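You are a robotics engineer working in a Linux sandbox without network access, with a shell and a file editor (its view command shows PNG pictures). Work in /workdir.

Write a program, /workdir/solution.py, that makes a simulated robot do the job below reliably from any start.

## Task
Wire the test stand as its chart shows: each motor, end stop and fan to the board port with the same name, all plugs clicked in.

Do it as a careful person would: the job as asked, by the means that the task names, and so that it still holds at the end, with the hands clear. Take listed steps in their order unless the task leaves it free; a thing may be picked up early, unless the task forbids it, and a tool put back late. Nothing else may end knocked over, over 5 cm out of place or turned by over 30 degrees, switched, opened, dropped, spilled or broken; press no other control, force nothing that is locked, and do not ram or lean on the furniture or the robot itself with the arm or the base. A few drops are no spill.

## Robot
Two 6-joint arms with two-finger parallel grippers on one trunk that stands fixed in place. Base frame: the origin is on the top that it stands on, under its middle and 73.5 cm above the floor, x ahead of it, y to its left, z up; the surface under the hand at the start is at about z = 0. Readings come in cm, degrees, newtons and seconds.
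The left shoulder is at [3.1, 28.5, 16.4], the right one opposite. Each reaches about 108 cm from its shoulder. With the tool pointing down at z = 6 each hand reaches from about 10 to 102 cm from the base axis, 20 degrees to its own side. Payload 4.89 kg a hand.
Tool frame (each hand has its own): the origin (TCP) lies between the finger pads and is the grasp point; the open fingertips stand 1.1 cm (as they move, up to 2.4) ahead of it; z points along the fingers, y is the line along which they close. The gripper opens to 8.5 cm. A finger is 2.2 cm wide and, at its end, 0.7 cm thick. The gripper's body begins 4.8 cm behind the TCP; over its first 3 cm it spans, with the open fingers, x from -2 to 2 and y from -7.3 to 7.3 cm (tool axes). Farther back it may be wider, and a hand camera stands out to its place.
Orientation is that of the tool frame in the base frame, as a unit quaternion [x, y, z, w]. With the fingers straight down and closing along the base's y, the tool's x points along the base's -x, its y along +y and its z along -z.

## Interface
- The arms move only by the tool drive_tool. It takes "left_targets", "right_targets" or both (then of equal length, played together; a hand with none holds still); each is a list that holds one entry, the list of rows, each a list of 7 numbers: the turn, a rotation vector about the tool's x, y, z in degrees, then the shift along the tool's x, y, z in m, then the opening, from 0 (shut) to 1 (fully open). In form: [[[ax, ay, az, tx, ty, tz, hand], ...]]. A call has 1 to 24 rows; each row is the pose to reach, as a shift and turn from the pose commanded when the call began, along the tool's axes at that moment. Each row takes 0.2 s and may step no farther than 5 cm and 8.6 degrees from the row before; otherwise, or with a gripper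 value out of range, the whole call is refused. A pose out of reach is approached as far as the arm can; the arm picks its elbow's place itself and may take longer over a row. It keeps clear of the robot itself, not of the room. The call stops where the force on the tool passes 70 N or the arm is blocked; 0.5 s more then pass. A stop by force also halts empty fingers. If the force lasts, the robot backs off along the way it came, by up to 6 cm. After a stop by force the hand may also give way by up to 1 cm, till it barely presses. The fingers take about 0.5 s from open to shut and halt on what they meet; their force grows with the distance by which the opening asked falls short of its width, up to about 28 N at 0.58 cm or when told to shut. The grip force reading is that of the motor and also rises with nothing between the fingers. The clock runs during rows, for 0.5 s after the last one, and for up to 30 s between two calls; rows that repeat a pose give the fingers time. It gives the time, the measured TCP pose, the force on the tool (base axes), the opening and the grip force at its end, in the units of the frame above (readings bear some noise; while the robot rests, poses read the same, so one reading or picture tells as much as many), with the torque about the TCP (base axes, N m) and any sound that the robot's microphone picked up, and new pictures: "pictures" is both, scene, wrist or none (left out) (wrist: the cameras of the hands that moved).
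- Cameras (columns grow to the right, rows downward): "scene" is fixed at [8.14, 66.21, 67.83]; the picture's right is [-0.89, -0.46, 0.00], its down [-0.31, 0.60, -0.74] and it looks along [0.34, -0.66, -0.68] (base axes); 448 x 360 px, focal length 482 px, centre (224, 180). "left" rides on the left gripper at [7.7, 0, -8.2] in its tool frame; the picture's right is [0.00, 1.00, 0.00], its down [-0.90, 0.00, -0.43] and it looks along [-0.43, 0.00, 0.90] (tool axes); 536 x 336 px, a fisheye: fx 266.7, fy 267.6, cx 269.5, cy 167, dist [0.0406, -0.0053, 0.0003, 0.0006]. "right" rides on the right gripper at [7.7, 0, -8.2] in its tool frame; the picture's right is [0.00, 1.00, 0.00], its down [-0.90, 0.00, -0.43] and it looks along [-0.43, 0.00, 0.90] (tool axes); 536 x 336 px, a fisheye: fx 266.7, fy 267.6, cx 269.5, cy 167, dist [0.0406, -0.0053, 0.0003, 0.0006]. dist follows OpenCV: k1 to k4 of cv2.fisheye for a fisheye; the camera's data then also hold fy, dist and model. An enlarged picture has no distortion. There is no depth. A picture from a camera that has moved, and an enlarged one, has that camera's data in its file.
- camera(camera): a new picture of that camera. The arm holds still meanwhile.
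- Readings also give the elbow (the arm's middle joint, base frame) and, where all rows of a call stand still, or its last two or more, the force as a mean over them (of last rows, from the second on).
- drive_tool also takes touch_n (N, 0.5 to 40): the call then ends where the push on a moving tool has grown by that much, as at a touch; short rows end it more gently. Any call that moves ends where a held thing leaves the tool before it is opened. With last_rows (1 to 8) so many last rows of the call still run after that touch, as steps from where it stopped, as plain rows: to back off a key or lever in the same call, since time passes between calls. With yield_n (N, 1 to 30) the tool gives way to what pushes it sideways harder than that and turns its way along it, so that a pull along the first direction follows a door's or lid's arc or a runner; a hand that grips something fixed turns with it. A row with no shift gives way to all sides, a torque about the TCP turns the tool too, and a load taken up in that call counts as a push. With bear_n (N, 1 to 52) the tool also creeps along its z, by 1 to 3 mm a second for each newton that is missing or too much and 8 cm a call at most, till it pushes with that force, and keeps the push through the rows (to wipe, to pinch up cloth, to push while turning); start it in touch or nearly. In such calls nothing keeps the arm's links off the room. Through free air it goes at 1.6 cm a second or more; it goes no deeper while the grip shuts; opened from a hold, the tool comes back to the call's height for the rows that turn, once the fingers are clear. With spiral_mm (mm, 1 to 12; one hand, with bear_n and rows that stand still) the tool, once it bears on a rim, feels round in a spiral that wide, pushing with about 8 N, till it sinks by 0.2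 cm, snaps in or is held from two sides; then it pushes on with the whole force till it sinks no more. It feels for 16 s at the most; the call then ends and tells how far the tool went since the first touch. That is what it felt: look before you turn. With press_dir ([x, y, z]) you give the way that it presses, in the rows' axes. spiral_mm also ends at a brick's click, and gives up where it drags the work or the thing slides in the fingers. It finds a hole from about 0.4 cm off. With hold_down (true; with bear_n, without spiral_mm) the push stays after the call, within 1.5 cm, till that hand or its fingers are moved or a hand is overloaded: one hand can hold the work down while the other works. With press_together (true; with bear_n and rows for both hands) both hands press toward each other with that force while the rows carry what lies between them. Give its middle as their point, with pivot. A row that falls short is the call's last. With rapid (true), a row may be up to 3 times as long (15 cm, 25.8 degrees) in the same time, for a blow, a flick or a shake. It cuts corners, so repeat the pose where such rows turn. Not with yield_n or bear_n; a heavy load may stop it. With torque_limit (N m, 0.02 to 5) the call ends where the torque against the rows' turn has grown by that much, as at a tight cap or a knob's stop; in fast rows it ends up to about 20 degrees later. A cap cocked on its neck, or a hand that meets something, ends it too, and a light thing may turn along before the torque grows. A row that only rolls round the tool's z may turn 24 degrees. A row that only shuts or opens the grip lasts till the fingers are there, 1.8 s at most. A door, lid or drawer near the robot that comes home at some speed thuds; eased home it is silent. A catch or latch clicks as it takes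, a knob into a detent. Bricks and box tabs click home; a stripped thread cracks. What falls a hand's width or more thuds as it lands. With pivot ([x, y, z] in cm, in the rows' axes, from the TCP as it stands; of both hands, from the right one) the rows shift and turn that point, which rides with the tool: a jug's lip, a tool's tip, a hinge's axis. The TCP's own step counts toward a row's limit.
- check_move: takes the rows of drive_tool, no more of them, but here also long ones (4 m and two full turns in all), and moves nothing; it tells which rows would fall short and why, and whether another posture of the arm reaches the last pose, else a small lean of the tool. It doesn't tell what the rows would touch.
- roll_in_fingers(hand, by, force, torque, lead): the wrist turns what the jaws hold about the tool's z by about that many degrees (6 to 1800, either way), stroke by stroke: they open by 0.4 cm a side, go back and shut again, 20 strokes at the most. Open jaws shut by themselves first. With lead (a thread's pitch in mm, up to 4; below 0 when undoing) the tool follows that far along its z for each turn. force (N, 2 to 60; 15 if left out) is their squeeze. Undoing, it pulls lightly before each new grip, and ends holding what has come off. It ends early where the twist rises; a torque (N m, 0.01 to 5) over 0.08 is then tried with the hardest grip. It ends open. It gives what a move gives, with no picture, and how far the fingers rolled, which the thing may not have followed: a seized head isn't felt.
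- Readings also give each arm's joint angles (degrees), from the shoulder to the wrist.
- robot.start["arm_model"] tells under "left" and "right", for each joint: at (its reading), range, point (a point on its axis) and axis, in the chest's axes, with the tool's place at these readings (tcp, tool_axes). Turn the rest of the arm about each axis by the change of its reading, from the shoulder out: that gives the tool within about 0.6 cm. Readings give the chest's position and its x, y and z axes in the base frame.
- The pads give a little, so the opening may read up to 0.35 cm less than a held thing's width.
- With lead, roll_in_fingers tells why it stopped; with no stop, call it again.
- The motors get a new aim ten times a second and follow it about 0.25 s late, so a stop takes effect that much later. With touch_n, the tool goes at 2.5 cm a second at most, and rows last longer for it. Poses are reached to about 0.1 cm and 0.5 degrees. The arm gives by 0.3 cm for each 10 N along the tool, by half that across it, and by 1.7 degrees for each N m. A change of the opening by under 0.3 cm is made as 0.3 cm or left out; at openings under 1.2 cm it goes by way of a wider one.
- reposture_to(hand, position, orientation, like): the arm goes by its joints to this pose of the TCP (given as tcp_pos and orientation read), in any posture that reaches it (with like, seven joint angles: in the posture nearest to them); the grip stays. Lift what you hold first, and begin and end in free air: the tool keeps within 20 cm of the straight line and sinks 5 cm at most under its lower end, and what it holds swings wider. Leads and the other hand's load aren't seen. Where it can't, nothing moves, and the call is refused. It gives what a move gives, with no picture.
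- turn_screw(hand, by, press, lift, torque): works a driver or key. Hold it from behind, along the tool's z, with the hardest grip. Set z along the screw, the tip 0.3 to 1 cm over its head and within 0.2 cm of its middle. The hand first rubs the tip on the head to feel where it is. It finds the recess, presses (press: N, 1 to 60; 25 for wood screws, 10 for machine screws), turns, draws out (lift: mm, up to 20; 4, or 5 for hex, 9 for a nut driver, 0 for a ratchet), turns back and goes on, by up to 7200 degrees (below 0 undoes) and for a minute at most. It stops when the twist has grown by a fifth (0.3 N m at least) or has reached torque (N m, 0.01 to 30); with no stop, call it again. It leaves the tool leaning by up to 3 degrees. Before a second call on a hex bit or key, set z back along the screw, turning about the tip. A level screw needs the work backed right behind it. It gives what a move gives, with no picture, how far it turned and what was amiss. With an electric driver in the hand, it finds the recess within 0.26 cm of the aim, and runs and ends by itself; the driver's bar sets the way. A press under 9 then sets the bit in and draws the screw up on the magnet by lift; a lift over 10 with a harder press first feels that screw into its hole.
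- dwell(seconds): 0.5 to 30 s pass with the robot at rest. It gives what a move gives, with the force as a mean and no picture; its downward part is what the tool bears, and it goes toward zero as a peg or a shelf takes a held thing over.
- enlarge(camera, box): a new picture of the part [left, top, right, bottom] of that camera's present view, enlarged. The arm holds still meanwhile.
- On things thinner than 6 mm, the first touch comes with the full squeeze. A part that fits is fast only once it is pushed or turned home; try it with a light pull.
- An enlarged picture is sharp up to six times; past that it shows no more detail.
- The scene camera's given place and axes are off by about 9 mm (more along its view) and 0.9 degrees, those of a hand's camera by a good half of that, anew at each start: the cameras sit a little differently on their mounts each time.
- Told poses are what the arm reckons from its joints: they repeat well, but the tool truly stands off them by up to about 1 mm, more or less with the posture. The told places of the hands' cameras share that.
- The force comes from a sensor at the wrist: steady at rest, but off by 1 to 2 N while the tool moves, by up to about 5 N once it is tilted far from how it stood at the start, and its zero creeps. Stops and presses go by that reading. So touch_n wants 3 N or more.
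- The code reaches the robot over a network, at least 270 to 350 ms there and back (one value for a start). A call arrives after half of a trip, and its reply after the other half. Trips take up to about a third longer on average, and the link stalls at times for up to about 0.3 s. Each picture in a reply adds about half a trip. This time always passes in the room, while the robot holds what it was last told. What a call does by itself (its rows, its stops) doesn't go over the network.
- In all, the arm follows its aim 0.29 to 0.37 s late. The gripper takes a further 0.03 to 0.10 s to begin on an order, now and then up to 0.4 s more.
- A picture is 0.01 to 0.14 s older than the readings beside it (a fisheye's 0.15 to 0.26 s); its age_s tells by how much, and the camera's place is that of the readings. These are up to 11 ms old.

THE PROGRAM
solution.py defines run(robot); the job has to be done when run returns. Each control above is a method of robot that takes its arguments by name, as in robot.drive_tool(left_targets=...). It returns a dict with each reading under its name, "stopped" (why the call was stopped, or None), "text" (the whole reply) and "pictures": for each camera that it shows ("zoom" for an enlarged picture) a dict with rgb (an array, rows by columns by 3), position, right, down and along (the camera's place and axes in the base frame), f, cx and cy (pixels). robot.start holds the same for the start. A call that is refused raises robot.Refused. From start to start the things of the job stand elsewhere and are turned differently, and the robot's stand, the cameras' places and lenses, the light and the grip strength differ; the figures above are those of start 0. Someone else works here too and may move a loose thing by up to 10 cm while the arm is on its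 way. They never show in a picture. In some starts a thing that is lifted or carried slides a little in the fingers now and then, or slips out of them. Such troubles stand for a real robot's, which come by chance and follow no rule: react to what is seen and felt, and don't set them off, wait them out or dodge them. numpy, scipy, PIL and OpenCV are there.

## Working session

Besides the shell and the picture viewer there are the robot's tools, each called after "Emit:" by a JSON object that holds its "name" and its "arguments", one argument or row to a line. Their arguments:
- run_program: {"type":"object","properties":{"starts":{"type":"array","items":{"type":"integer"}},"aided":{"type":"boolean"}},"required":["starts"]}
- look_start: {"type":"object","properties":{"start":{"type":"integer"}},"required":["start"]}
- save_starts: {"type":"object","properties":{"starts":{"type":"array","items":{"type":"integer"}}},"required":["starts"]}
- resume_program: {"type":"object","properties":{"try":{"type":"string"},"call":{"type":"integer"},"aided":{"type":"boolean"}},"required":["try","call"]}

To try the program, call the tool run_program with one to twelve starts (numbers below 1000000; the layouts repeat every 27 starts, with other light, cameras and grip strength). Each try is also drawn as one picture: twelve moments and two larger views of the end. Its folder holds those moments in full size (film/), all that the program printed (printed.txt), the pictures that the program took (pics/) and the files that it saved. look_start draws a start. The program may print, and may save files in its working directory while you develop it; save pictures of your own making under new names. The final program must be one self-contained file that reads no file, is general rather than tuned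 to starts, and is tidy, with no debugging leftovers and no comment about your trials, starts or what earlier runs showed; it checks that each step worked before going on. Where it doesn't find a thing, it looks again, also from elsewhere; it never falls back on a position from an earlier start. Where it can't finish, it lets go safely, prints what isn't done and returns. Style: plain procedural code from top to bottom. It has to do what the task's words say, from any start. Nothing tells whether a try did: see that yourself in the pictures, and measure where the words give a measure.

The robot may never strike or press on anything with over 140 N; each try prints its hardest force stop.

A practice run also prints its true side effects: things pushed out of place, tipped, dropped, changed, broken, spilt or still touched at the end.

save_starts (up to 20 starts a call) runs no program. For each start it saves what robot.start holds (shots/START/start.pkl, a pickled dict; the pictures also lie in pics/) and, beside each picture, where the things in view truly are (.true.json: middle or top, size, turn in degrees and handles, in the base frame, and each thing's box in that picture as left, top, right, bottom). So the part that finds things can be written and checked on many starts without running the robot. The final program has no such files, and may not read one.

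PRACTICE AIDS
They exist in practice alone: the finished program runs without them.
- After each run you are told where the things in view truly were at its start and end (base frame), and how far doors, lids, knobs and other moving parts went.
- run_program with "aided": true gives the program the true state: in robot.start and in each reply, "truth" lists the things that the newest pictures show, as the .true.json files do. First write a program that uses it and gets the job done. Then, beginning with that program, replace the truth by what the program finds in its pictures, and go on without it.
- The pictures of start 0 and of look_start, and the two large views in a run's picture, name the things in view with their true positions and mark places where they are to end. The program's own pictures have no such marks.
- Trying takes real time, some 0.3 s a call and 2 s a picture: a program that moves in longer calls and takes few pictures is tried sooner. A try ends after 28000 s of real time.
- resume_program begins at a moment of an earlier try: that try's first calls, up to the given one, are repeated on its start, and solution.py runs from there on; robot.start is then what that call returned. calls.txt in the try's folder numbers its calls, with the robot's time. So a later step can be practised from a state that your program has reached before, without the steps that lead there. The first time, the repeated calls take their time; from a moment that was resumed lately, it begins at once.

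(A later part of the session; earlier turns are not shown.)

```bash
cd /workdir; cat dev/p2.py dev/p2b.py
```

```text
# ---------------------------------------------------------------- the top and what lies on it

def colour_maps(rgb, bare):
    """How black, red, yellow, white and unlike the top each pixel is; `bare` marks where the top may show."""
    logs = np.log(cv2.GaussianBlur(rgb.astype(np.float32), (0, 0), 0.7) + 6)
    tones = np.dstack([logs[..., :2].mean(2), logs[..., 0] - logs[..., 1], logs[..., 1] - logs[..., 2]])
    top = np.median(tones[bare | ~bare.any()], 0)
    for size, darker in ((8, 0.9), (3.5, 0.45), (1.6, 0.3)):
        off = tones - top
        weight = (bare & (off[..., 0] > -darker) & (abs(off[..., 1:]) < 0.2).all(2)).astype(np.float32)
        small = cv2.resize(np.dstack([off * weight[..., None], weight]), None, fx=0.125, fy=0.125, interpolation=cv2.INTER_AREA)
        small = cv2.GaussianBlur(small, (0, 0), size)
        top = top + cv2.resize(small[..., :3] / (small[..., 3:] + 0.02), tones.shape[1::-1])
    light, red, yellow = (tones - top).transpose(2, 0, 1)
    maps = {"red": ramp(red, 0.15, 0.75),
            "yellow": ramp(yellow, 0.15, 0.7) * ramp(red, 0.45, 0.2),
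            "black": ramp(light + 0.5 * np.minimum(red + yellow, 0), -0.45, -1.1) * ramp(light, -0.15, -0.4)
            * ramp(red, 0.35, 0.1) * ramp(yellow, 0.3, 0.1),
            "white": ramp(yellow + red, -0.08, -0.35) * ramp(light, -0.55, -0.2)}
    maps["thing"] = np.max(list(maps.values()), 0)
    return maps


def overhead(cams, low, high, pixel, hidden=lambda ground: False):
    """Pictures from one place, joined into a view straight down on the top between two corners."""
    place = cams[0]["place"]
    xs, ys = (np.arange(a, b, pixel) for a, b in zip(low, high))
    ground = np.stack(np.meshgrid(xs, ys, [0.0], indexing="ij"), -1)[:, :, 0]
    maps, unseen = {}, np.ones(ground.shape[:2], bool)
    for cam in cams:
        pixels = project(cam, ground)
        shown = in_picture(cam, pixels, 3) & np.logical_not(hidden(ground))
        shown[:4] = False
        rgb = sample(cv2.GaussianBlur(cam["rgb"].astype(np.float32), (0, 0), 0.5), pixels)
        for name, values in colour_maps(rgb, shown & (ground[..., 0] < -1)).items():
            maps[name] = np.where(shown & unseen, values, maps.get(name, 0))
        unseen &= ~shown
    maps = {name: cv2.GaussianBlur(values.astype(np.float32), (0, 0), 0.07 / pixel)
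            for name, values in dict(maps, unseen=unseen).items()}
    return {"maps": maps, "ground": ground, "pixel": pixel, "place": place, "dist": None,
            "axes": np.array([[0, 1, 0], [1, 0, 0], [0, 0, -1.0]]),
            "focal": place[2] / pixel, "centre": (place[1::-1] - [ys[0], xs[0]]) / pixel}


def shows(view, name, points):
    return sample(view["maps"][name], project(view, points))


def lattice(xs, ys, zs):
    """Points indexed by height first."""
    return np.array([[[x, y, z] for x in xs for y in ys] for z in zs], float)


def placed(poses, points):
    """Points of a plug that lies flat at each (x, y, yaw)."""
    poses = np.atleast_2d(poses)
    origins = np.c_[poses[:, :2], np.full(len(poses), BODY[2])]
    turned = np.einsum("nij,...j->n...i", turn("z", poses[:, 2:]), points)
    return turned + origins.reshape(-1, *[1] * (points.ndim - 1), 3)


def plug_score(view, colour, poses):
    """How well a plug fits at each (x, y, yaw); about 1 at best."""
    half, length, tall = NOSE_WIDTH[colour] / 2, np.linspace(-0.8, 0.8, 5), (-0.45, 0.45)
    terms = ((colour, 0.40, lattice(length, (-0.55, 0, 0.55), tall)),
             (colour, 0.10, lattice((-0.88, 0.88), (-0.45, 0, 0.45), tall)),
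             (colour, -0.30, lattice(length, (-0.87, 0.87), tall)),
             (colour, -0.08, lattice((-1.2,), (-0.6, 0.6), tall)),
             (colour, -0.10, lattice((1.15,), (-0.2, 0, 0.2), (0.3, 0.55))),
             ("black", 0.10, lattice((-1.22,), (-0.25, 0, 0.25), (0.2,))),
             ("white", 0.30, lattice((1.2, 1.42, 1.65), (-0.18, 0, 0.18), (0.25,))),
             ("white", 0.10, lattice((1.2, 1.42, 1.65), (0.12 - half, half - 0.12), (0.25,))),
             ("white", -0.10, lattice((1.25, 1.6), (-half - 0.17, half + 0.17), (-0.2, 0.25))),
             ("white", -0.10, lattice((0.8, 2.0), (-0.2, 0, 0.2), (-0.2, 0.4))))
    return sum(weight * shows(view, name, placed(poses, points)).min(1).mean(1) for name, weight, points in terms)


def fit_plug(view, colour, pose, reach):
    def score(poses):
        return plug_score(view, colour, poses)

    pose, _ = grid_search(score, pose, [reach, reach, 20], [0.1, 0.1, 5])
    pose, quality = grid_search(score, pose, [0.09, 0.09, 6], [0.03, 0.03, 1.5])
    return np.array([*pose[:2], wrap(pose[2])]), quality


def find_plugs(view, colour):
    """Poses of the loose plugs of a colour."""
    every = max(int(0.25 / view["pixel"]), 1)
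    spots = view["ground"][::every, ::every] + BODY[2] * UP
    body, around, nose = (sample(cv2.GaussianBlur(view["maps"][name], (0, 0), size / view["pixel"]), project(view, spots))
                          for name, size in ((colour, 0.4), (colour, 1.5), ("white", 0.2)))
    spots = spots[(body > 0.5) & (around < 0.65) & (ndimage.maximum_filter(nose, 17) > 0.2) & (spots[..., 0] < -0.9)]
    poses = np.array([[*spot[:2], yaw] for spot in spots for yaw in range(-180, 180, 15)]).reshape(-1, 3)
    scores = plug_score(view, colour, poses) if len(poses) else np.zeros(0)
    plugs = []
    while len(poses) and scores.max() > 0.35:
        pose, quality = fit_plug(view, colour, poses[scores.argmax()], 0.3)
        if quality > 0.45 and all(np.linalg.norm(pose[:2] - other[:2]) > 1.25 for other in plugs):
            plugs.append(pose)
        scores[np.linalg.norm(poses[:, :2] - poses[scores.argmax(), :2], axis=1) < 0.9] = 0
    return plugs


def cord_start(view, pose, height=BODY[2]):
    """Where a plug's cord appears to begin on the top, and the plug's heading there."""
    ends = placed(pose, np.array([[COLLAR_END, 0, height - BODY[2]], [0, 0, height - BODY[2]]]))[0] - view["place"]
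    start, middle = view["place"] + ends * (CORD_RADIUS - view["place"][2]) / ends[:, 2:]
    return np.array([*start[:2], np.arctan2(*(middle - start)[1::-1])])


def trace_cord(view, colour, start, ends):
    """Follows a cord for its length. Gives (cost, path) to each of the ends, and last to anywhere."""
    step, bends = 0.5, np.radians([0, -5, 5, -11, 11, -19, 19, -32, 32])
    maps = view["maps"]
    credit = np.max([0.8 * ramp(maps[colour], 0.05, 0.4) + 0.2 * maps[colour], 0.55 * maps["unseen"], 0.6 * maps["thing"]], 0)
    paths = np.array([[[*start[:2], CORD_RADIUS]]] * len(bends))
    angles, costs = start[2] + np.pi + bends, bends ** 2
    best = [(np.inf, None)] * (len(ends) + 1)
    for count in range(1, int((CORD_LENGTH + 4) / step)):
        parent = np.repeat(np.arange(len(paths)), len(bends))
        angles = (angles[:, None] + bends).ravel()
        points = paths[parent, -1] + step * np.c_[np.cos(angles), np.sin(angles), 0 * angles]
        gain = sample(credit, project(view, points)) * (points[:, 0] < 0.5)
        costs = (costs[:, None] + 2.5 * bends ** 2).ravel() + 1 - gain
        order = np.argsort(costs)
        coarse = np.where(gain > 0.62, 1.0, 2.5)[:, None]
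        cells = (np.round(np.c_[points[:, :2] / 0.2, angles / 0.12] / coarse) * coarse)[order] @ [1e8, 1e4, 1]
        keep = order[np.sort(np.unique(cells, return_index=True)[1])[:900]]
        paths, angles, costs = np.concatenate([paths[parent[keep]], points[keep, None]], 1), angles[keep], costs[keep]
        misfit = 0.4 * (count * step - CORD_LENGTH) ** 2
        for k, end in enumerate(ends):
            total = costs + misfit + 6 * ((paths[:, -1, :2] - end[:2]) ** 2).sum(1) + 12 * (1 - np.cos(angles - end[2]))
            if total.min() < best[k][0]:
                best[k] = (total.min(), paths[total.argmin()])
        if count == int(CORD_LENGTH / step):
            best[-1] = (costs[0], paths[0])
    return best


def bow(port):
    """The curve in which a lead lies between a port and its mate."""
    angles = np.linspace(0, np.pi, 65)
    ys = (port + MATE[port]) / 2 + (port - MATE[port]) / 2 * np.cos(angles)
    return np.c_[-1.5 - (BOW_DEPTH - 1.5) * np.sin(angles), ys, np.full(len(ys), CORD_RADIUS)]


def cord_end(path):
    """The pose of a plug that would sit at the start of a cord's path."""
    way = unit(path[0, :2] - path[3, :2])
    return np.array([*(path[0, :2] - COLLAR_END * way), np.degrees(np.arctan2(way[1], way[0]))])


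def is_loose(lead):
    return all(end["port"] is None for end in lead["ends"])


def find_leads(view, plugged):
    """The leads in view, each with its colour, the path of its cord, and its two ends in the path's order.

    An end has the port that it is in, or the pose of its loose plug, and whether that was seen or only guessed.
    """
    leads = []
    for colour in COLOURS:
        ports = [y for y, kind in PORTS if kind == colour and y in plugged]
        loose = [pose for pose in find_plugs(view, colour)
                 if all(pose[0] < -3 or abs(pose[1] - cord_start(view, (-1, y, 0), PORT_Z)[1]) > 1.0 for y in ports)]
        ends = [{"port": y, "pose": None, "seen": True} for y in ports] + [{"port": None, "pose": pose, "seen": True} for pose in loose]
        starts = [cord_start(view, (-BODY[0], y, 0), PORT_Z) for y in ports] + [cord_start(view, pose) for pose in loose]
        traces = [trace_cord(view, colour, start, starts) for start in starts]
        free, pairs = set(range(len(ends))), []
        for i, j in itertools.permutations(free, 2):
            first, second = (MATE.get(ends[k]["port"]) for k in (i, j))
            if first in plugged and first == ends[j]["port"]:
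                pairs.append((traces[i][j][0] - 1e6, i, j))
            elif first not in plugged and second not in plugged and None in (first, second):
                pairs.append((traces[i][j][0], i, j))
        for cost, i, j in sorted(pairs):
            if cost < 30 and {i, j} <= free:
                free -= {i, j}
                path = traces[i][j][1] if traces[i][j][0] < 40 else bow(ends[i]["port"])
                leads.append({"colour": colour, "path": path, "ends": (ends[i], ends[j])})
        for i in sorted(free, key=lambda i: (ends[i]["port"] is None, traces[i][-1][0])):
            cost, path = traces[i][-1]
            shared = [(cKDTree(lead["path"]).query(path)[0] < 0.5).mean() for lead in leads if lead["colour"] == colour]
            if ends[i]["port"] is None and (cost > 35 or sum(shared) > 0.5 or abs(path[:, 1].mean()) > 38):
                continue
            leads.append({"colour": colour, "path": path, "ends": (ends[i], {"port": None, "pose": cord_end(path[::-1]), "seen": False})})
    return [lead for lead in leads if not is_loose(lead) or (shows(view, lead["colour"], lead["path"]) > 0.2).mean() > 0.35]


# ---------------------------------------------------------------- the plug in the hand

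def edge_maps(cam):
    """How strongly each pixel is a level edge, an upright edge, and the far edge of something white."""
    logs = np.log(cv2.GaussianBlur(cam["rgb"].astype(np.float32), (0, 0), 1.2) + 12)
    down = cv2.GaussianBlur(cv2.Sobel(logs, cv2.CV_32F, 0, 1) / 8, (0, 1), 4)
    right = cv2.GaussianBlur(cv2.Sobel(logs, cv2.CV_32F, 1, 0) / 8, (1, 0), 0, sigmaY=3)
    return [s / (s + 0.03) for s in (np.linalg.norm(down, axis=2), np.linalg.norm(right, axis=2), np.maximum(-down[..., 2], 0))]


def held_score(cam, maps, colour, poses):
    """How well the edges of a plug, seen from behind and above, fit at each (x, y, z, pitch)."""
    level, upright, white = maps
    half, pitches = NOSE_WIDTH[colour] / 2, turn("y", poses[:, 3:]).transpose(0, 2, 1)

    def pixels(xs, ys, zs):
        return project(cam, poses[:, None, :3] + lattice(xs, ys, zs).reshape(-1, 3) @ pitches)

    front, tip = pixels([0.965], (-0.55, -0.25, 0, 0.25, 0.55), [0.6]), pixels([NOSE_END], (0.12 - half, 0, half - 0.12), [0.28])
    body = ((level, 1.0, pixels([-0.935], (-0.56, -0.5, 0.5, 0.56), [-0.6])),
            (level, 0.8, pixels([-0.99], (-0.5, -0.25, 0, 0.25, 0.5), [0.6])),
            (level, 1.2, front),
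            (level, 0.5, pixels([COLLAR_END], (-0.27, 0.27), [-0.4])),
            (level, 0.5, pixels([-1.0], (-0.2, 0, 0.2), [0.49])),
            (upright, 0.6, pixels([-1.25], (-0.4, 0.4), (-0.15, 0, 0.15))),
            (upright, 0.8, pixels((-0.7, -0.3, 0.1, 0.5), (-0.7, 0.7), [0.55])))
    nose = ((white, 1.0, tip), (upright, 0.6, pixels((1.55, 1.7), (-half, half), [0.28])))
    body, nose = (sum(weight * sample(image, points).mean(1) for image, weight, points in terms) for terms in (body, nose))
    shown = ramp(tip[..., 1].mean(1) - front[..., 1].mean(1), 2, 6)
    return (body + shown * nose + (1 - shown) * 0.17 * body) / 7


def fit_held(cam, colour, centre):
    """The (x, y, z, pitch) of the plug between the fingers, and how well it fits.

    The picture tells little along the line of sight, so the plug's x is kept near the one given.
    """
    maps = edge_maps(cam)
    ways = np.array([[0, 0, 1, 0], [0, 1, 0, 0], [0, 0, 0, 1], [*unit(centre - cam["place"]), 0]])

    def score(steps):
        offsets = steps @ ways
        return held_score(cam, maps, colour, offsets + [*centre, 0]) - 0.015 * np.log1p((offsets / [0.1, 0.4, 0.5, 20]) ** 2).sum(1)

    step, _ = grid_search(score, [0, 0, 6, 0], [1.1, 0.36, 30, 0], [0.035, 0.03, 2, 1])
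    step, _ = grid_search(score, step, [0.06, 0.03, 4, 0.6], [0.02, 0.015, 1, 0.075])
    pose = step @ ways + [*centre, 0]
    return pose, held_score(cam, maps, colour, pose[None])[0]


def fit_port(cam, colour, port):
    """The middle of a port's light rim, and how well it shows."""
    blue = np.log(cv2.GaussianBlur(cam["rgb"][..., 2].astype(np.float32), (0, 0), 1.0) + 12)
    points, _, outward = face_outlines([(port, PORT_Z, RIM_WIDTH[colour], RIM_HEIGHT)], 7)

    def score(steps):
        rim, inner, outer = (sample(blue, project(cam, steps[:, None] + points + d * outward)) for d in (0, -0.08, 0.08))
        return np.tanh(np.maximum(rim - np.maximum(inner, outer), 0) / 0.4).mean(1)

    step, _ = grid_search(score, [0, 0, 0], [0, 0.5, 0.5], [1, 0.02, 0.02])
    step, quality = grid_search(score, step, [0, 0.02, 0.02], [1, 0.005, 0.005])
    return step + [0, port, PORT_Z], quality
```

```bash
cd /workdir; cat dev/p3.py; cat dev/dbg.py; cat dev/build.sh; cat dev/x5.py; cat dev/surv.py; cat dev/lg.py
```

```text
# ---------------------------------------------------------------- the hands

def new_hand(robot, name):
    hand = {"robot": robot, "name": name, "side": SIDE[name], "reading": robot.start,
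            "origin": np.zeros(3), "axes": np.eye(3), "mount": np.zeros(6), "opening": FULL_OPENING,
            "parked": False, "measured": False, "sounds": ""}
    hand["aim"] = tool_pose(hand)
    hand["camera"] = seen_from(camera(robot.start["pictures"][name]), *hand["aim"])
    return hand


def read(hand, name):
    return hand["reading"][f"{hand['name']}_{name}"]


def tool_pose(hand):
    """Place and axes of the tool in the stand's frame."""
    axes = Rotation.from_quat(read(hand, "orientation")).as_matrix()
    return (read(hand, "tcp_pos") - hand["origin"]) @ hand["axes"], hand["axes"].T @ axes


def force(hand):
    return read(hand, "ft_force") @ hand["axes"]


def heard(hand, sound):
    """Whether a sound has come since it was last asked for."""
    sounds, hand["sounds"] = hand["sounds"], hand["sounds"].replace(sound, "")
    return sound in sounds


def in_base_frame(hand, points):
    return hand["origin"][:2] + points[..., :2] @ hand["axes"][:2, :2].T


def set_frame(hand, stand):
    hand["origin"], hand["axes"] = stand[:3], turn("z", stand[3])
    hand["aim"] = tool_pose(hand)


def move(hand, *stops, opening=None, pace=4.5, **options):
    """Drives the tool through (place, axes) stops, `pace` cm to a row. False if it was stopped or fell short."""
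    hand["opening"] = hand["opening"] if opening is None else opening
    poses = [hand["aim"]]
    for place, axes in stops:
        start, start_axes = poses[-1]
        swing = Rotation.from_matrix(start_axes.T @ axes).as_rotvec()
        count = int(max(np.linalg.norm(place - start) / pace, np.degrees(np.linalg.norm(swing)) / min(8, 3 * pace))) + 1
        poses += [(start + t * (place - start), start_axes @ spin(t * swing)) for t in np.arange(1, count + 1) / count]
    poses = poses[1:] + poses[-1:]
    while poses:
        start, start_axes = hand["aim"]
        swings = Rotation.from_matrix([start_axes.T @ axes for _, axes in poses[:24]]).as_rotvec(degrees=True)
        count = int(np.argmax(np.r_[np.linalg.norm(swings, axis=1) > 90, True]))
        rows = [[*swing, *((place - start) @ start_axes / 100), hand["opening"] / FULL_OPENING]
                for swing, (place, _) in zip(swings[:count], poses)]
        hand["reading"] = hand["robot"].drive_tool(**{hand["name"] + "_targets": [np.array(rows).tolist()]}, **options)
        hand["sounds"] += hand["reading"].get("heard", "")
        hand["aim"], poses = poses[count - 1], poses[count:]
        short = np.linalg.norm(tool_pose(hand)[0] - hand["aim"][0]) - np.linalg.norm(force(hand)) / 15
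        if hand["reading"]["stopped"] or short > (3.0 if poses else 0.6):
            hand["aim"] = tool_pose(hand)
            return False
    return True


def shift(hand, step, **options):
    place, axes = hand["aim"]
    return move(hand, (place + step, axes), **options)


def trim(hand, place, axes):
    """Takes out what is left between a pose in free air and the one measured."""
    for _ in range(3):
        now, now_axes = hand["aim"] = tool_pose(hand)
        if np.linalg.norm(now - place) < 0.035 and abs(now_axes - axes).max() < 0.008:
            break
        move(hand, (place, axes), pace=1.0)
    hand["aim"] = place, axes


def viewpoint(point, distance, axes):
    """The tool's pose from which its camera looks at a point."""
    return point - axes @ (CAMERA_PLACE + distance * CAMERA_AXIS), axes


def enlarged(hand, column, row, size):
    box = [int(v) for v in (column - size / 2, row - size / 2, column + size / 2, row + size / 2)]
    return camera(hand["robot"].enlarge(camera=hand["name"], box=box)["pictures"]["zoom"])


def look(hand, column, row, size):
    """An enlarged picture, with the calibrated camera in the stand's frame."""
    return seen_from(remount(enlarged(hand, column, row, size), hand["mount"]), hand["origin"], hand["axes"])


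def look_at(hand, point, size):
    place, axes = tool_pose(hand)
    column, row = project(hand["camera"], (point - place) @ axes)
    height, width = hand["camera"]["rgb"].shape[:2]
    return look(hand, np.clip(column, size / 2, width - size / 2), np.clip(row, size / 2, height - size / 2), size)


def rise(hand, height):
    place, axes = hand["aim"]
    return np.array([*place[:2], max(place[2], height)]), axes


def turning(hand, pose):
    """Stops on the way to a pose, so that the wrist doesn't turn through its far side."""
    start, end = (wrap(heading(axes) + 180) for _, axes in (hand["aim"], pose))
    halfway = (rise(hand, 14)[0] + pose[0]) / 2, tool_axes((start + end) / 2)
    return [halfway, pose] if abs(end - start) > 150 else [pose]


def swung(hand, degrees):
    """A high pose with the arm swung outwards about its base."""
    side = hand["side"]
    base = np.array([*hand["robot"].start["arm_model"][hand["name"]]["point"][0][:2], 45.0])
    place = base + turn("z", side * degrees) @ [36, -13 * side, 0]
    return (place - hand["origin"]) @ hand["axes"], hand["axes"].T @ tool_axes(side * degrees)


def park(hand):
    if not hand["parked"]:
        move(hand, rise(hand, 30), *[swung(hand, degrees) for degrees in range(0, 161, 20)], opening=FULL_OPENING)
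        hand["parked"] = True


def unpark(hand):
    if hand["parked"]:
        move(hand, *[swung(hand, degrees) for degrees in range(140, -1, -20)])
        hand["parked"] = False


def in_reach(hand, *stops):
    start, start_axes = hand["aim"]
    rows = [[*Rotation.from_matrix(start_axes.T @ axes).as_rotvec(degrees=True), *((place - start) @ start_axes / 100), 0.3]
            for place, axes in stops]
    return "every row is in reach" in hand["robot"].check_move(**{hand["name"] + "_targets": [np.array(rows).tolist()]})["text"]


# ---------------------------------------------------------------- getting to know the stand

def find_stand(hand):
    """Rough pose of the stand in the base frame, or None."""
    for x, lean in ((35, -5), (31, 5), (40, -5)):
        cams = []
        for y in (14, -14):
            move(hand, rise(hand, 38), (np.array([x, y * hand["side"], 38.0]), tool_axes(0, lean)))
            cams.append(camera(hand["robot"].camera(camera=hand["name"])["pictures"][hand["name"]]))
        stand = locate_stand(cams)
        if stand is not None:
            return stand
    return None


def measure_stand(hand, stand):
    """Looks at the labels from several sides to learn where the stand and the hand's camera truly are.

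    Gives the best pose of the stand that is known.
    """
    side = -hand["side"]
    set_frame(hand, stand)
    for further in (0, 3, -2):
        cams = []
        for y, yaw, lean, roll in ((14, 0, 30, 0), (8, -40, 22, 0), (16, 0, 2, -24), (23, 40, 22, 0), (14, 10, 12, 20)):
            move(hand, viewpoint(np.array([0, y * side, 4.0]), 24 + further, tool_axes(yaw * side, lean, roll * side)))
            cams.append(enlarged(hand, 269, 130, 200))
        for further_off in (0, 0.8, -0.8):
            found, mount, agreeing = calibrate(cams, stand + [further_off, 0, 0, 0])
            if agreeing > 0.8:
                hand["mount"], hand["measured"] = mount, True
                set_frame(hand, found)
                return found
    return stand


# ================= DEBUG
import pickle, time, traceback
np.set_printoptions(suppress=True, precision=2, linewidth=200)
COUNT = [0]
LOG = open('log.txt', 'w')
import builtins
def print(*a, **k): builtins.print(*a, file=LOG, flush=True, **k)
def keep(cam, name, **more):
    COUNT[0] += 1
    pickle.dump(dict(more, cam=cam), open(f'{COUNT[0]:03d}_{name}.pkl', 'wb'))
    cv2.imwrite(f'{COUNT[0]:03d}_{name}.jpg', cam['rgb'][:, :, ::-1])
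def picture_of(cams, view):
    im = np.zeros(view['ground'].shape, np.uint8)
    for cam in cams[::-1]:
        px = project(cam, view['ground']); m = in_picture(cam, px)
        im[m] = sample(cam['rgb'], px)[m]
    return im[:, :, ::-1].copy()
def draw_plug(im, view, p, c=(0, 255, 0)):
    cv2.polylines(im, [project(view, placed(p, np.array([[-1, -.7, .6], [1, -.7, .6], [1.9, 0, .3], [1, .7, .6], [-1, .7, .6]]))[0]).round().astype(np.int32)], True, c)
_overhead = overhead
def overhead(cams, low, high, pixel, *hidden):
    view = _overhead(cams, low, high, pixel, *hidden); view['dbg'] = (cams, low, high, pixel)
    return view
LAST = {}
def I(v): return str(np.round(v).astype(int)).replace('[ ', '[').replace('  ', ' ').replace('  ', ' ')
def px(p): return tuple(project(LAST['view'], np.array([*p[:2], 0.2])).round().astype(int).tolist())
def redraw(): cv2.imwrite(LAST['name'], LAST['im'])
_survey = survey
def survey(hand, plugged, *a, **k):
    view, leads = _survey(hand, plugged, *a, **k)
    COUNT[0] += 1
    im = picture_of(view['dbg'][0], view)
    for l in leads:
        for p in project(view, l['path'])[::2]: cv2.circle(im, tuple(p.round().astype(int)), 1, (255, 255, 0), -1)
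        for e in l['ends']:
            if e['port'] is None: draw_plug(im, view, e['pose'], (0, 255, 0) if e['seen'] else (255, 0, 255))
    LAST.update(view=view, im=im, name=f'{COUNT[0]:03d}_survey.jpg'); redraw()
    pickle.dump({'args': view['dbg'], 'plugged': set(plugged), 'origin': hand['origin'], 'axes': hand['axes'], 'name': hand['name']}, open(f'{COUNT[0]:03d}_survey.pkl', 'wb'))
    print(f'#{COUNT[0]} t={hand["reading"]["clock"]:.0f}', ' | '.join(f"{l['colour'][0]} " + ' '.join(I(e['pose']) + '?' * (not e['seen']) if e['port'] is None else str(e['port']) for e in l['ends']) for l in leads if l['path'][:, 1].mean() * hand['side'] < 6 and any(e['port'] is None for e in l['ends'])))
    return view, leads
_look_closely = look_closely
def look_closely(hand, colour, *pose):
    r = _look_closely(hand, colour, *pose)
    if r is not None:
        COUNT[0] += 1
        im = picture_of(r[0]['dbg'][0], r[0]); [draw_plug(im, r[0], p) for p in r[1:]]
        cv2.imwrite(f'{COUNT[0]:03d}_close.jpg', im)
        pickle.dump({'args': r[0]['dbg'], 'colour': colour, 'pose': pose}, open(f'{COUNT[0]:03d}_close.pkl', 'wb'))
    else: print('   gone')
    return r
_calibrate = calibrate
def calibrate(cams, stand):
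    r = _calibrate(cams, stand); print('calibrate', stand, r[0], r[1][:3], np.degrees(r[1][3:]), round(r[2], 2)); return r
_move = move
PUSH = []
def move(hand, *a, **k):
    r = _move(hand, *a, **k)
    if not r: print('   stop:', str(hand['reading']['stopped'])[:90], tool_pose(hand)[0], force(hand), read(hand, 'gripper_width'))
    if hand['reading'].get('heard') and not PUSH: print('   heard', hand['reading']['heard'])
    if PUSH: PUSH.append(f"{nose_depth(hand, PUSH[0]):.2f}:{-force(hand)[0]:.0f}" + ('!' + hand['reading']['heard'] if hand['reading'].get('heard') else ''))
    return r
_push_on = push_on
def push_on(hand, grip, *a):
    PUSH.append(grip); r = _push_on(hand, grip, *a); print('   push', r, *PUSH[1:], force(hand)); PUSH.clear(); return r
_pinch = pinch
def pinch(hand, *a):
    w = _pinch(hand, *a); print('   pinch', w, f'z{tool_pose(hand)[0][2]:.2f}'); return w
_fit_held = fit_held
def fit_held(cam, colour, centre):
    r = _fit_held(cam, colour, centre)
    keep(cam, 'hand', colour=colour, centre=centre, fit=r)
    print(f'   held {COUNT[0]}', ','.join(f'{v:.2f}' for v in r[0][:3] - centre), f'p{r[0][3]:.0f} q{r[1]:.2f}'); return r
_fit_port = fit_port
def fit_port(cam, colour, port):
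    r = _fit_port(cam, colour, port); print('   port', ','.join(f'{v:.2f}' for v in r[0][1:] - [port, 3]), f'q{r[1]:.2f}'); return r
_press_home = press_home
def press_home(hand, port):
    r = _press_home(hand, port); print('   PRESS', port, r); return r
_roll_over = roll_over
def roll_over(hand, grip, pose, way):
    r = _roll_over(hand, grip, pose, way); print('   ROLL', way, r); return r
_plug_in = plug_in
def plug_in(hand, view, end, port, route, *a):
    pts = [px(end['pose'])] + [px(p) for p in route] + [px((-2, port))]
    cv2.polylines(LAST['im'], [np.array(pts)], False, (255, 255, 255), 1); redraw()
    if len(route) > 3: print('  PEEL', I(np.array(route[1])), I(np.array(route[2])))
    print('  PLUG', end['colour'], I(end['pose']), port); r = _plug_in(hand, view, end, port, route, *a)
    if not r: print('   FAILED')
    return r
_drag = drag
def drag(hand, plan, *a):
    start, end = plan['poses']
    cv2.arrowedLine(LAST['im'], px(start[0]), px(end[0]), (255, 0, 0), 2, tipLength=0.1); redraw()
    print('  DRAG', I([*start[0][:2], wrap(heading(start[1]) + 180)]), I([*end[0][:2], wrap(heading(end[1]) + 180)])); r = _drag(hand, plan, *a)
    if not r: print('   FAILED')
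    return r
_carry = carry
def carry(hand, plan):
    k = np.linalg.norm(plan['poses'] - plan['goal'], axis=1).argmin()
    cv2.polylines(LAST['im'], [np.array([px(p) for p in plan['points'][k]])], False, (255, 0, 0), 2)
    cv2.arrowedLine(LAST['im'], px(plan['poses'][0]), px(plan['goal']), (255, 0, 0), 1, tipLength=0.1); redraw()
    print('  CARRY', plan['lead']['colour'][0], I(plan['poses'][0]), I(plan['goal'])); r = _carry(hand, plan)
    if not r: print('   FAILED')
    return r
_plan_drag = plan_drag
def plan_drag(hand, view, end, *a):
    r = _plan_drag(hand, view, end, *a); print('   plan', end['colour'][0], I(end['pose']), None if r is None else f"c{r['cost']:.0f}k{r['k']}"); return r
_next_plug = next_plug
def next_plug(hand, ends, job, *a):
    r = _next_plug(hand, ends, job, *a); print('   job', job, f"{r[2]:.1f}:{I(r[0]['pose'])}>{r[1]}"); return r
_run = run
def run(robot):
    try: _run(robot)
    except Exception: print(traceback.format_exc()); raise
#!/bin/bash
cd /workdir/dev
if [ "$1" = final ]; then cat p1.py p2.py p2b.py p3.py p4.py > ../solution.py; else cat p1.py p2.py p2b.py p3.py p4.py dbg.py $1 > ../solution.py; fi
python3 -m py_compile ../solution.py && wc -l ../solution.py

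def resumed(robot, start, name, stand, mount):
    st = pickle.load(open(f'/workdir/shots/{start}/start.pkl', 'rb'))
    class R: pass
    fake = R(); fake.start = st
    hand = new_hand(fake, name)
    robot.start['arm_model'] = st['arm_model']
    hand.update(robot=robot, reading=robot.start, mount=np.r_[mount[:3], np.radians(mount[3:])], measured=True)
    set_frame(hand, np.array(stand))
    return hand
def run(robot):
    try:
        hand = resumed(robot, 24, 'right', [43.52, -1.98, 0.05, -0.03], [-0.61, -0.43, 0.18, -0.43, -0.22, -0.15])
        plugged = {1.6, 16.4, 8.0, 25.8, 4.8, 21.2}
        view, leads = survey(hand, plugged, 0)
        ends, lead = loose_ends(view, leads), lead_for(11.2, leads, plugged)
        bows = [other["path"] for other in leads if all(end["port"] is not None for end in other["ends"])]
        own = [end for end in ends if end["lead"] is lead]
        end, port, risk, culprit = next_plug(hand, own, 11.2, bows, [])
        plan = set_free(hand, view, culprit, ends, bows, [])
        drag(hand, plan, 20)
        survey(hand, plugged, 0)
    except Exception: print(traceback.format_exc())
import sys,glob,cv2,numpy as np
# surv.py RUNDIR '[ids]' [RUNDIR ids ...]
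a=sys.argv[1:]; cols=4; sc=0.55; fs=[]
for d,idx in zip(a[::2],a[1::2]):
    idx=eval(idx); g=sorted(glob.glob(f'/workdir/runs/{d}/*_survey.jpg'))
    fs+=g[idx] if isinstance(idx,slice) else [f for f in g if int(f.split('/')[-1][:3]) in idx]
ims=[]
for f in fs:
    i=cv2.imread(f)[30:,150:-150]
    g=np.percentile(i[100:400],70); i=(255*((i/g*0.62).clip(0,1))).astype(np.uint8)
    i=cv2.resize(i,None,fx=sc,fy=sc,interpolation=cv2.INTER_AREA); cv2.putText(i,f.split('/')[-2].split('start')[1]+':'+f.split('/')[-1][:3],(3,14),0,0.5,(255,0,0),2); ims.append(i)
H=min(i.shape[0] for i in ims);W=min(i.shape[1] for i in ims);ims=[i[:H,:W] for i in ims]
while len(ims)%cols: ims.append(ims[0]*0)
cv2.imwrite('/workdir/v/a.png',np.vstack([np.hstack(ims[k:k+cols]) for k in range(0,len(ims),cols)]))
import sys,re
d=sys.argv[1]; lo=int(sys.argv[2]) if len(sys.argv)>2 else 0; hi=int(sys.argv[3]) if len(sys.argv)>3 else 9999
full=len(sys.argv)>4
t=open(f'/workdir/runs/{d}/log.txt').read()
for blk in re.split(r'\n(?=#|calibrate|Not wired|All leads|Traceback)',t):
    m=re.match(r'#(\d+)',blk)
    if not m:
        if lo==0 and not (blk.startswith('calib') and float(blk.split('\n')[0].split()[-1])>0.85): print(blk[:1500].strip())
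        continue
    n=int(m.group(1))
    if not lo<=n<=hi: continue
    out=[f'#{n}']
    ls=blk.split('\n'); bad=full or 'FAILED' in blk or 'blocked' in blk or 'stuck' in blk
    if full: out=[ls[0]]
    for l in ls[1:]:
        l=l.strip()
        if l.startswith('plan'):
            if full or 'None' in l: out.append(l)
        elif l.startswith('job'):
            if bad or 'DRAG' in blk: out.append('j'+l[4:])
        elif l.startswith('PLUG'): out.append('P'+l[5]+l[l.index(' ',5):])
        elif l.startswith('DRAG'): out.append('D'+l[4:])
        elif l.startswith('stop'):
            k='touch' if 'force on the tool changed' in l else 'short' if 'None' in l else l[5:60]
            v=re.findall(r'\[([^\]]*)\]',l)
            if bad or k!='touch': out.append(k+'@'+','.join(f'{float(x):.1f}' for x in v[-2].split()))
        elif l.startswith('pinch'):
            if bad or min(abs(float(l.split()[1])-w) for w in (1.41,2.81,0.28))>0.045: out.append('w'+l.split()[1])
        elif l.startswith('held'):
            if bad or abs(float(l.split()[3][1:]))>6: out.append('h'+l[5:])
        elif l.startswith('port'):
            if bad: out.append(l)
        elif l.startswith('push'):
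            p=l.split('[')[0].split()[1:]
            out.append(p[-2].replace('!snap','!') if 'snap' in l and not full else ' '.join(p))
        elif l=='FAILED': out.append('XX')
        else: out.append(l)
    print(' '.join(out))
```

```bash
cd /workdir; python3 dev/lg.py 023_start29 | cut -c1-220 | head -70; python3 dev/surv.py 023_start29 'slice(0,16)'
```

```text
#1 CARRY r [-11 13 -8] [-24 12 0]
#3 CARRY b [-14 -2 10] [-12 -4 0]
#5 Pb [-6 5 0] 16.4 0.85:11!
#8 Pb [-6 2 -44] 1.6 0.84:12!
#11 PEEL [-18 20 33] [-15 14 33] Py [-15 20 -32] 8.0 0.88:10!
#14 j8.0 2.0:[-21 20 90]>25.8 D [-20 10 95] [-18 6 25]
#15 Py [-15 15 82] 25.8 0.70:9!
#18 plan b [-2 40 114] None
#19 plan b [-2 40 114] None plan b [-3 42 126] None
#20 plan b [-2 40 114] None
#21 plan b [-2 39 114] None plan b [-1 38 73] None
#22 plan b [-4 41 154] None
#23 plan b [-2 40 114] None
#24 plan b [-4 42 142] None
#25 plan b [-2 40 114] None
#26 plan b [-4 41 148] None
#27 j4.8 2.0:[-12 -3 -4]>21.2 Pb [-12 -3 -4] 21.2 touch@-12.6,-3.2,3.6 w0.0 XX
#29 j11.2 2.0:[-23 13 -4]>30.4 Pr [-23 13 -4] 30.4 touch@-24.3,13.3,3.6 w0.0 XX
#31 j11.2 2.6:[-23 13 -4]>30.4 Pr [-23 13 -4] 30.4 touch@-24.3,13.3,3.6 w0.0 XX
#33 j11.2 3.2:[-23 13 -5]>30.4 Pr [-23 13 -5] 30.4 touch@-24.3,13.3,3.6 w0.0 XX
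#35 j11.2 3.8:[-23 13 -2]>30.4 Pr [-23 13 -2] 30.4 touch@-24.3,13.3,3.7 w0.0 XX
#37 j11.2 4.4:[-23 13 -4]>30.4 D [-28 14 -6] [-32 17 -6]
#38 Pr [-27 16 0] 30.4 0.81:18!
#41 j11.2 0.0:[-22 15 -114]>11.2 Pr [-22 15 -114] 11.2 short@-21.9,15.8,11.7 w0.0 XX
#43 Pr [-22 15 -113] 11.2 0.95:16!
#46 plan b [-2 39 110] None
#47 plan b [-2 39 110] None plan b [-3 42 140] None
#48 plan b [-2 39 110] None
#49 plan b [-1 38 74] None plan b [-2 39 112] None
#50 plan b [1 46 77] None
#51 plan b [-2 40 110] None plan b [-4 41 160] None
#52 plan b [-2 40 110] None
#53 plan b [-2 29 -98] None
#54 plan b [-2 39 110] None plan b [-4 41 156] None
#55 j4.8 2.0:[-12 -3 -4]>21.2 Pb [-12 -3 -4] 21.2 touch@-12.5,-3.1,3.6 w0.0 XX
#57 CARRY r [-7 -12 28] [-26 -20 -24]
#59 j-1.6 2.0:[-12 -5 -2]>-16.4 D [-16 -5 6] [-20 -8 6]
#60 Pb [-16 -8 2] -16.4 0.74:12!
#63 Pb [-11 -3 64] -1.6 0.86:11!
#66 Py [-13 -17 -28] -8.0 0.85:19!
#69 Py [-14 -21 -74] -25.8 0.83:10!
#72 Pb [-10 -30 -17] -4.8 0.89:19!
#75 Pb [-13 -23 -70] -21.2 0.79:18!
#78 j-11.2 2.0:[-27 -21 -22]>-30.4 D [-30 -17 -31] [-32 -13 -31]
#79 Pr [-27 -21 -24] -30.4 0.75:12!
#82 Pr [-23 -16 112] -11.2 0.88:18!
#85 plan b [-2 40 110] None plan b [-1 38 78] None
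#86 plan b [-2 40 110] None
#87 plan b [-1 38 65] None plan b [-2 40 110] None
#88 plan b [-2 39 112] None plan b [-4 41 147] None
#89 plan b [-4 42 142] None
#90 plan b [-2 39 112] None
#91 plan b [1 45 53] None
#92 plan b [-4 42 138] None
#93 plan b [-4 43 130] None
#94
#95 plan b [-2 39 110] None
#96 plan b [-1 38 69] None plan b [-2 39 110] None
#97 plan b [-1 38 69] None plan b [-2 39 110] None
#98 plan b [-1 38 69] None plan b [-2 39 110] None
#99 plan b [0 44 55] None
#100 plan b [-4 42 140] None
#101 plan b [-1 38 69] None plan b [-2 39 110] None
#102
Not wired: X
```

View /workdir/v/a.png

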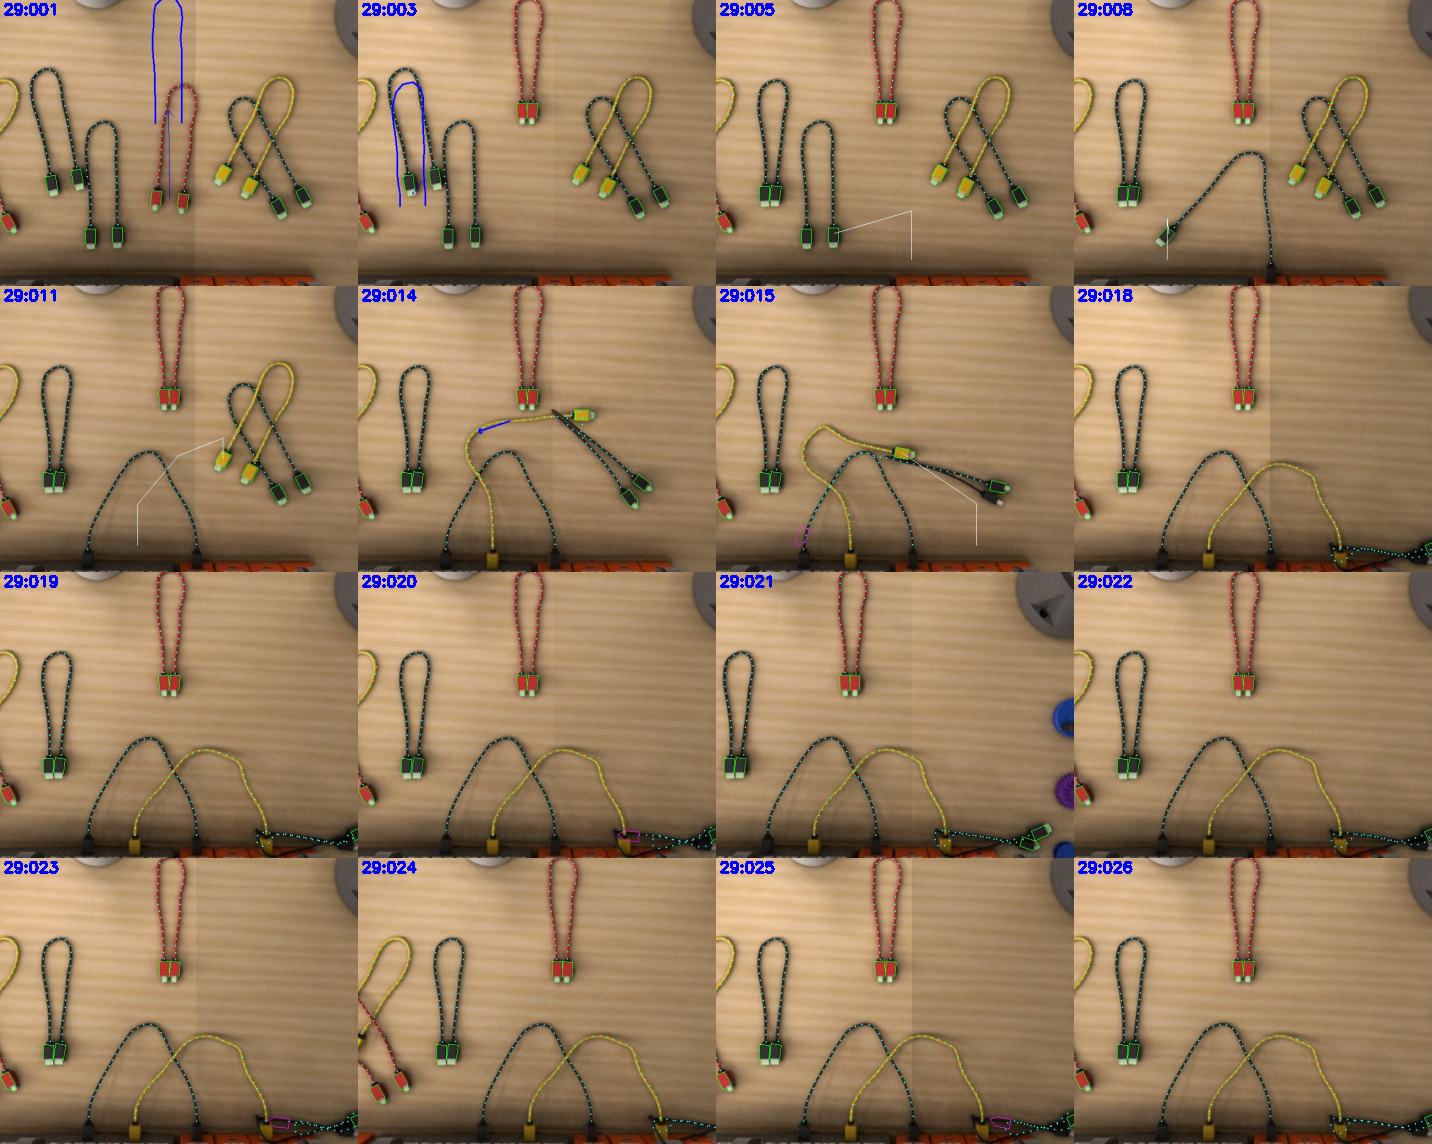

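```bash
cd /workdir; python3 dev/lg.py 023_start50 | cut -c1-200 | head -48; ls runs/023_start50/*_survey.jpg | head -40 | xargs -n1 basename | cut -c1-3 | tr '\n' ' '; python3 dev/surv.py 023_start50 'slice(9,29)'
```

```text
#1 CARRY r [-9 11 -3] [-25 26 0]
#3 Pb [-13 5 -2] 16.4 0.80:11!
#6 Pb [-12 2 -68] 1.6 0.90:11!
#9 Py [-10 18 -2] 8.0 0.86:12!
#12 Py [-9 21 54] 25.8 0.85:18!
#15 Pb [-6 29 -20] 4.8 0.85:14!
#18 j4.8 2.0:[-9 24 67]>21.2 D [-11 19 62] [-10 16 62] w0.2
#19 Pb [-7 20 62] 21.2 0.82:9!
#22 j11.2 2.0:[-25 25 0]>11.2 D [-30 27 -8] [-35 30 -8] w0.33
#23 Pr [-28 26 -2] 11.2 0.83:9!
#26 Pr [-18 29 98] 30.4 0.83:11! short@-3.6,-19.6,16.1
#29 CARRY b [-5 -7 18] [-8 -6 0]
#31 D [-16 -9 12] [-22 -7 12]
#32 D [-17 -13 20] [-25 -12 20]
#33 j-1.6 2.0:[-8 -6 4]>-16.4 D [-19 -2 -22] [-25 -2 -22]
#34 Pb [-14 -6 10] -16.4 0.88:21!
#37 Pb [-8 -3 68] -1.6 0.89:17!
#40 D [-22 -13 2] [-25 -9 2]
#41 CARRY b [-9 -29 3] [-7 -31 12] short@-3.5,-26.5,18.5
#43 D [-18 -15 14] [-22 -12 14]
#44 Py [-15 -19 -15] -8.0 0.80:16!
#47 Py [-10 -25 -64] -25.8 short@-7.5,-24.7,22.8 0.69:12!
#50 D [-14 -13 -88] [-19 -10 -123]
#51 j-4.8 2.0:[-7 -30 12]>-4.8 plan b [-7 -32 12] None D [-12 -31 4] [-17 -30 4]
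#52 Pb [-11 -29 6] -4.8 0.91:15!
#55 Pb [-11 -27 -73] -21.2 short@-8.8,-24.6,24.0 0.82:12!
#58 j-11.2 2.0:[-18 -9 105]>-30.4 D [-18 -16 -67] [-22 -19 -102] w0.23
#59 Pr [-18 -9 102] -30.4 h61 0.11,0.08,0.15 p7 q0.81 0.83:12!
#63 j-11.2 12.0:[-23 -20 153]>-11.2 D [-13 -23 -12] [-6 -28 -12] w0.2
#64 j-11.2 14.0:[ 1 -18 88]>-11.2 D [-5 -29 -20] [-13 -27 -20] w0.23
#65 j-11.2 8.0:[-16 -26 164]>-11.2 D [-16 -26 -16] [-11 -29 -86] w1.85
#66 j-11.2 8.0:[-12 -30 162]>-11.2 D [-12 -30 -18] [-15 -25 -88] w1.85
#67 j-11.2 8.0:[-14 -25 125]>-11.2 D [-14 -25 -55] [-17 -21 -125] w1.85
#68 j-11.2 0.0:[-16 -23 108]>-11.2 Pr [-16 -23 108] -11.2 w1.85 ROLL 1 False XX
#70 j-11.2 0.6:[-16 -23 108]>-11.2 Pr [-16 -23 108] -11.2 w1.85 ROLL -1 False XX
#72 j-11.2 1.2:[-16 -23 107]>-11.2 Pr [-16 -23 107] -11.2 w1.85 ROLL 1 False XX
#74 j-11.2 1.8:[-15 -23 106]>-11.2 Pr [-15 -23 106] -11.2 w1.85 ROLL -1 False short@-15.3,-23.1,7.0 short@-17.1,-24.6,8.8 short@-19.2,-25.7,10.3 XX
#76 j-11.2 2.4:[-15 -23 106]>-11.2 Pr [-15 -23 106] -11.2 w1.85 ROLL 1 False XX
#78 j-11.2 3.0:[-15 -23 106]>-11.2 D [-14 -26 -49] [-11 -30 -119] w0.2
#79 plan r [-6 -24 124] None
#80 plan r [-7 -23 126] None
#81 plan r [-7 -23 126] None
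#82 j-11.2 15.8:[-6 -24 126]>-11.2 D [-8 -27 -66] [-11 -31 -66] touch@-7.9,-26.7,4.6 w0.0 XX
#83 plan r [-6 -24 124] None
#84 plan r [-7 -23 131] None
#85 j-11.2 15.8:[-6 -24 126]>-11.2 D [-8 -26 -64] [-11 -31 -64] touch@-8.0,-26.5,4.8 w0.0 XX
#86 plan r [-6 -24 126] None
#87 plan r [-2 -66 -89] None
001 003 006 009 012 015 018 019 022 023 026 029 031 032 033 034 037 040 041 043 044 047 050 051 052 055 058 059 063 064 065 066 067 068 070 072 074 076 078 079 
```

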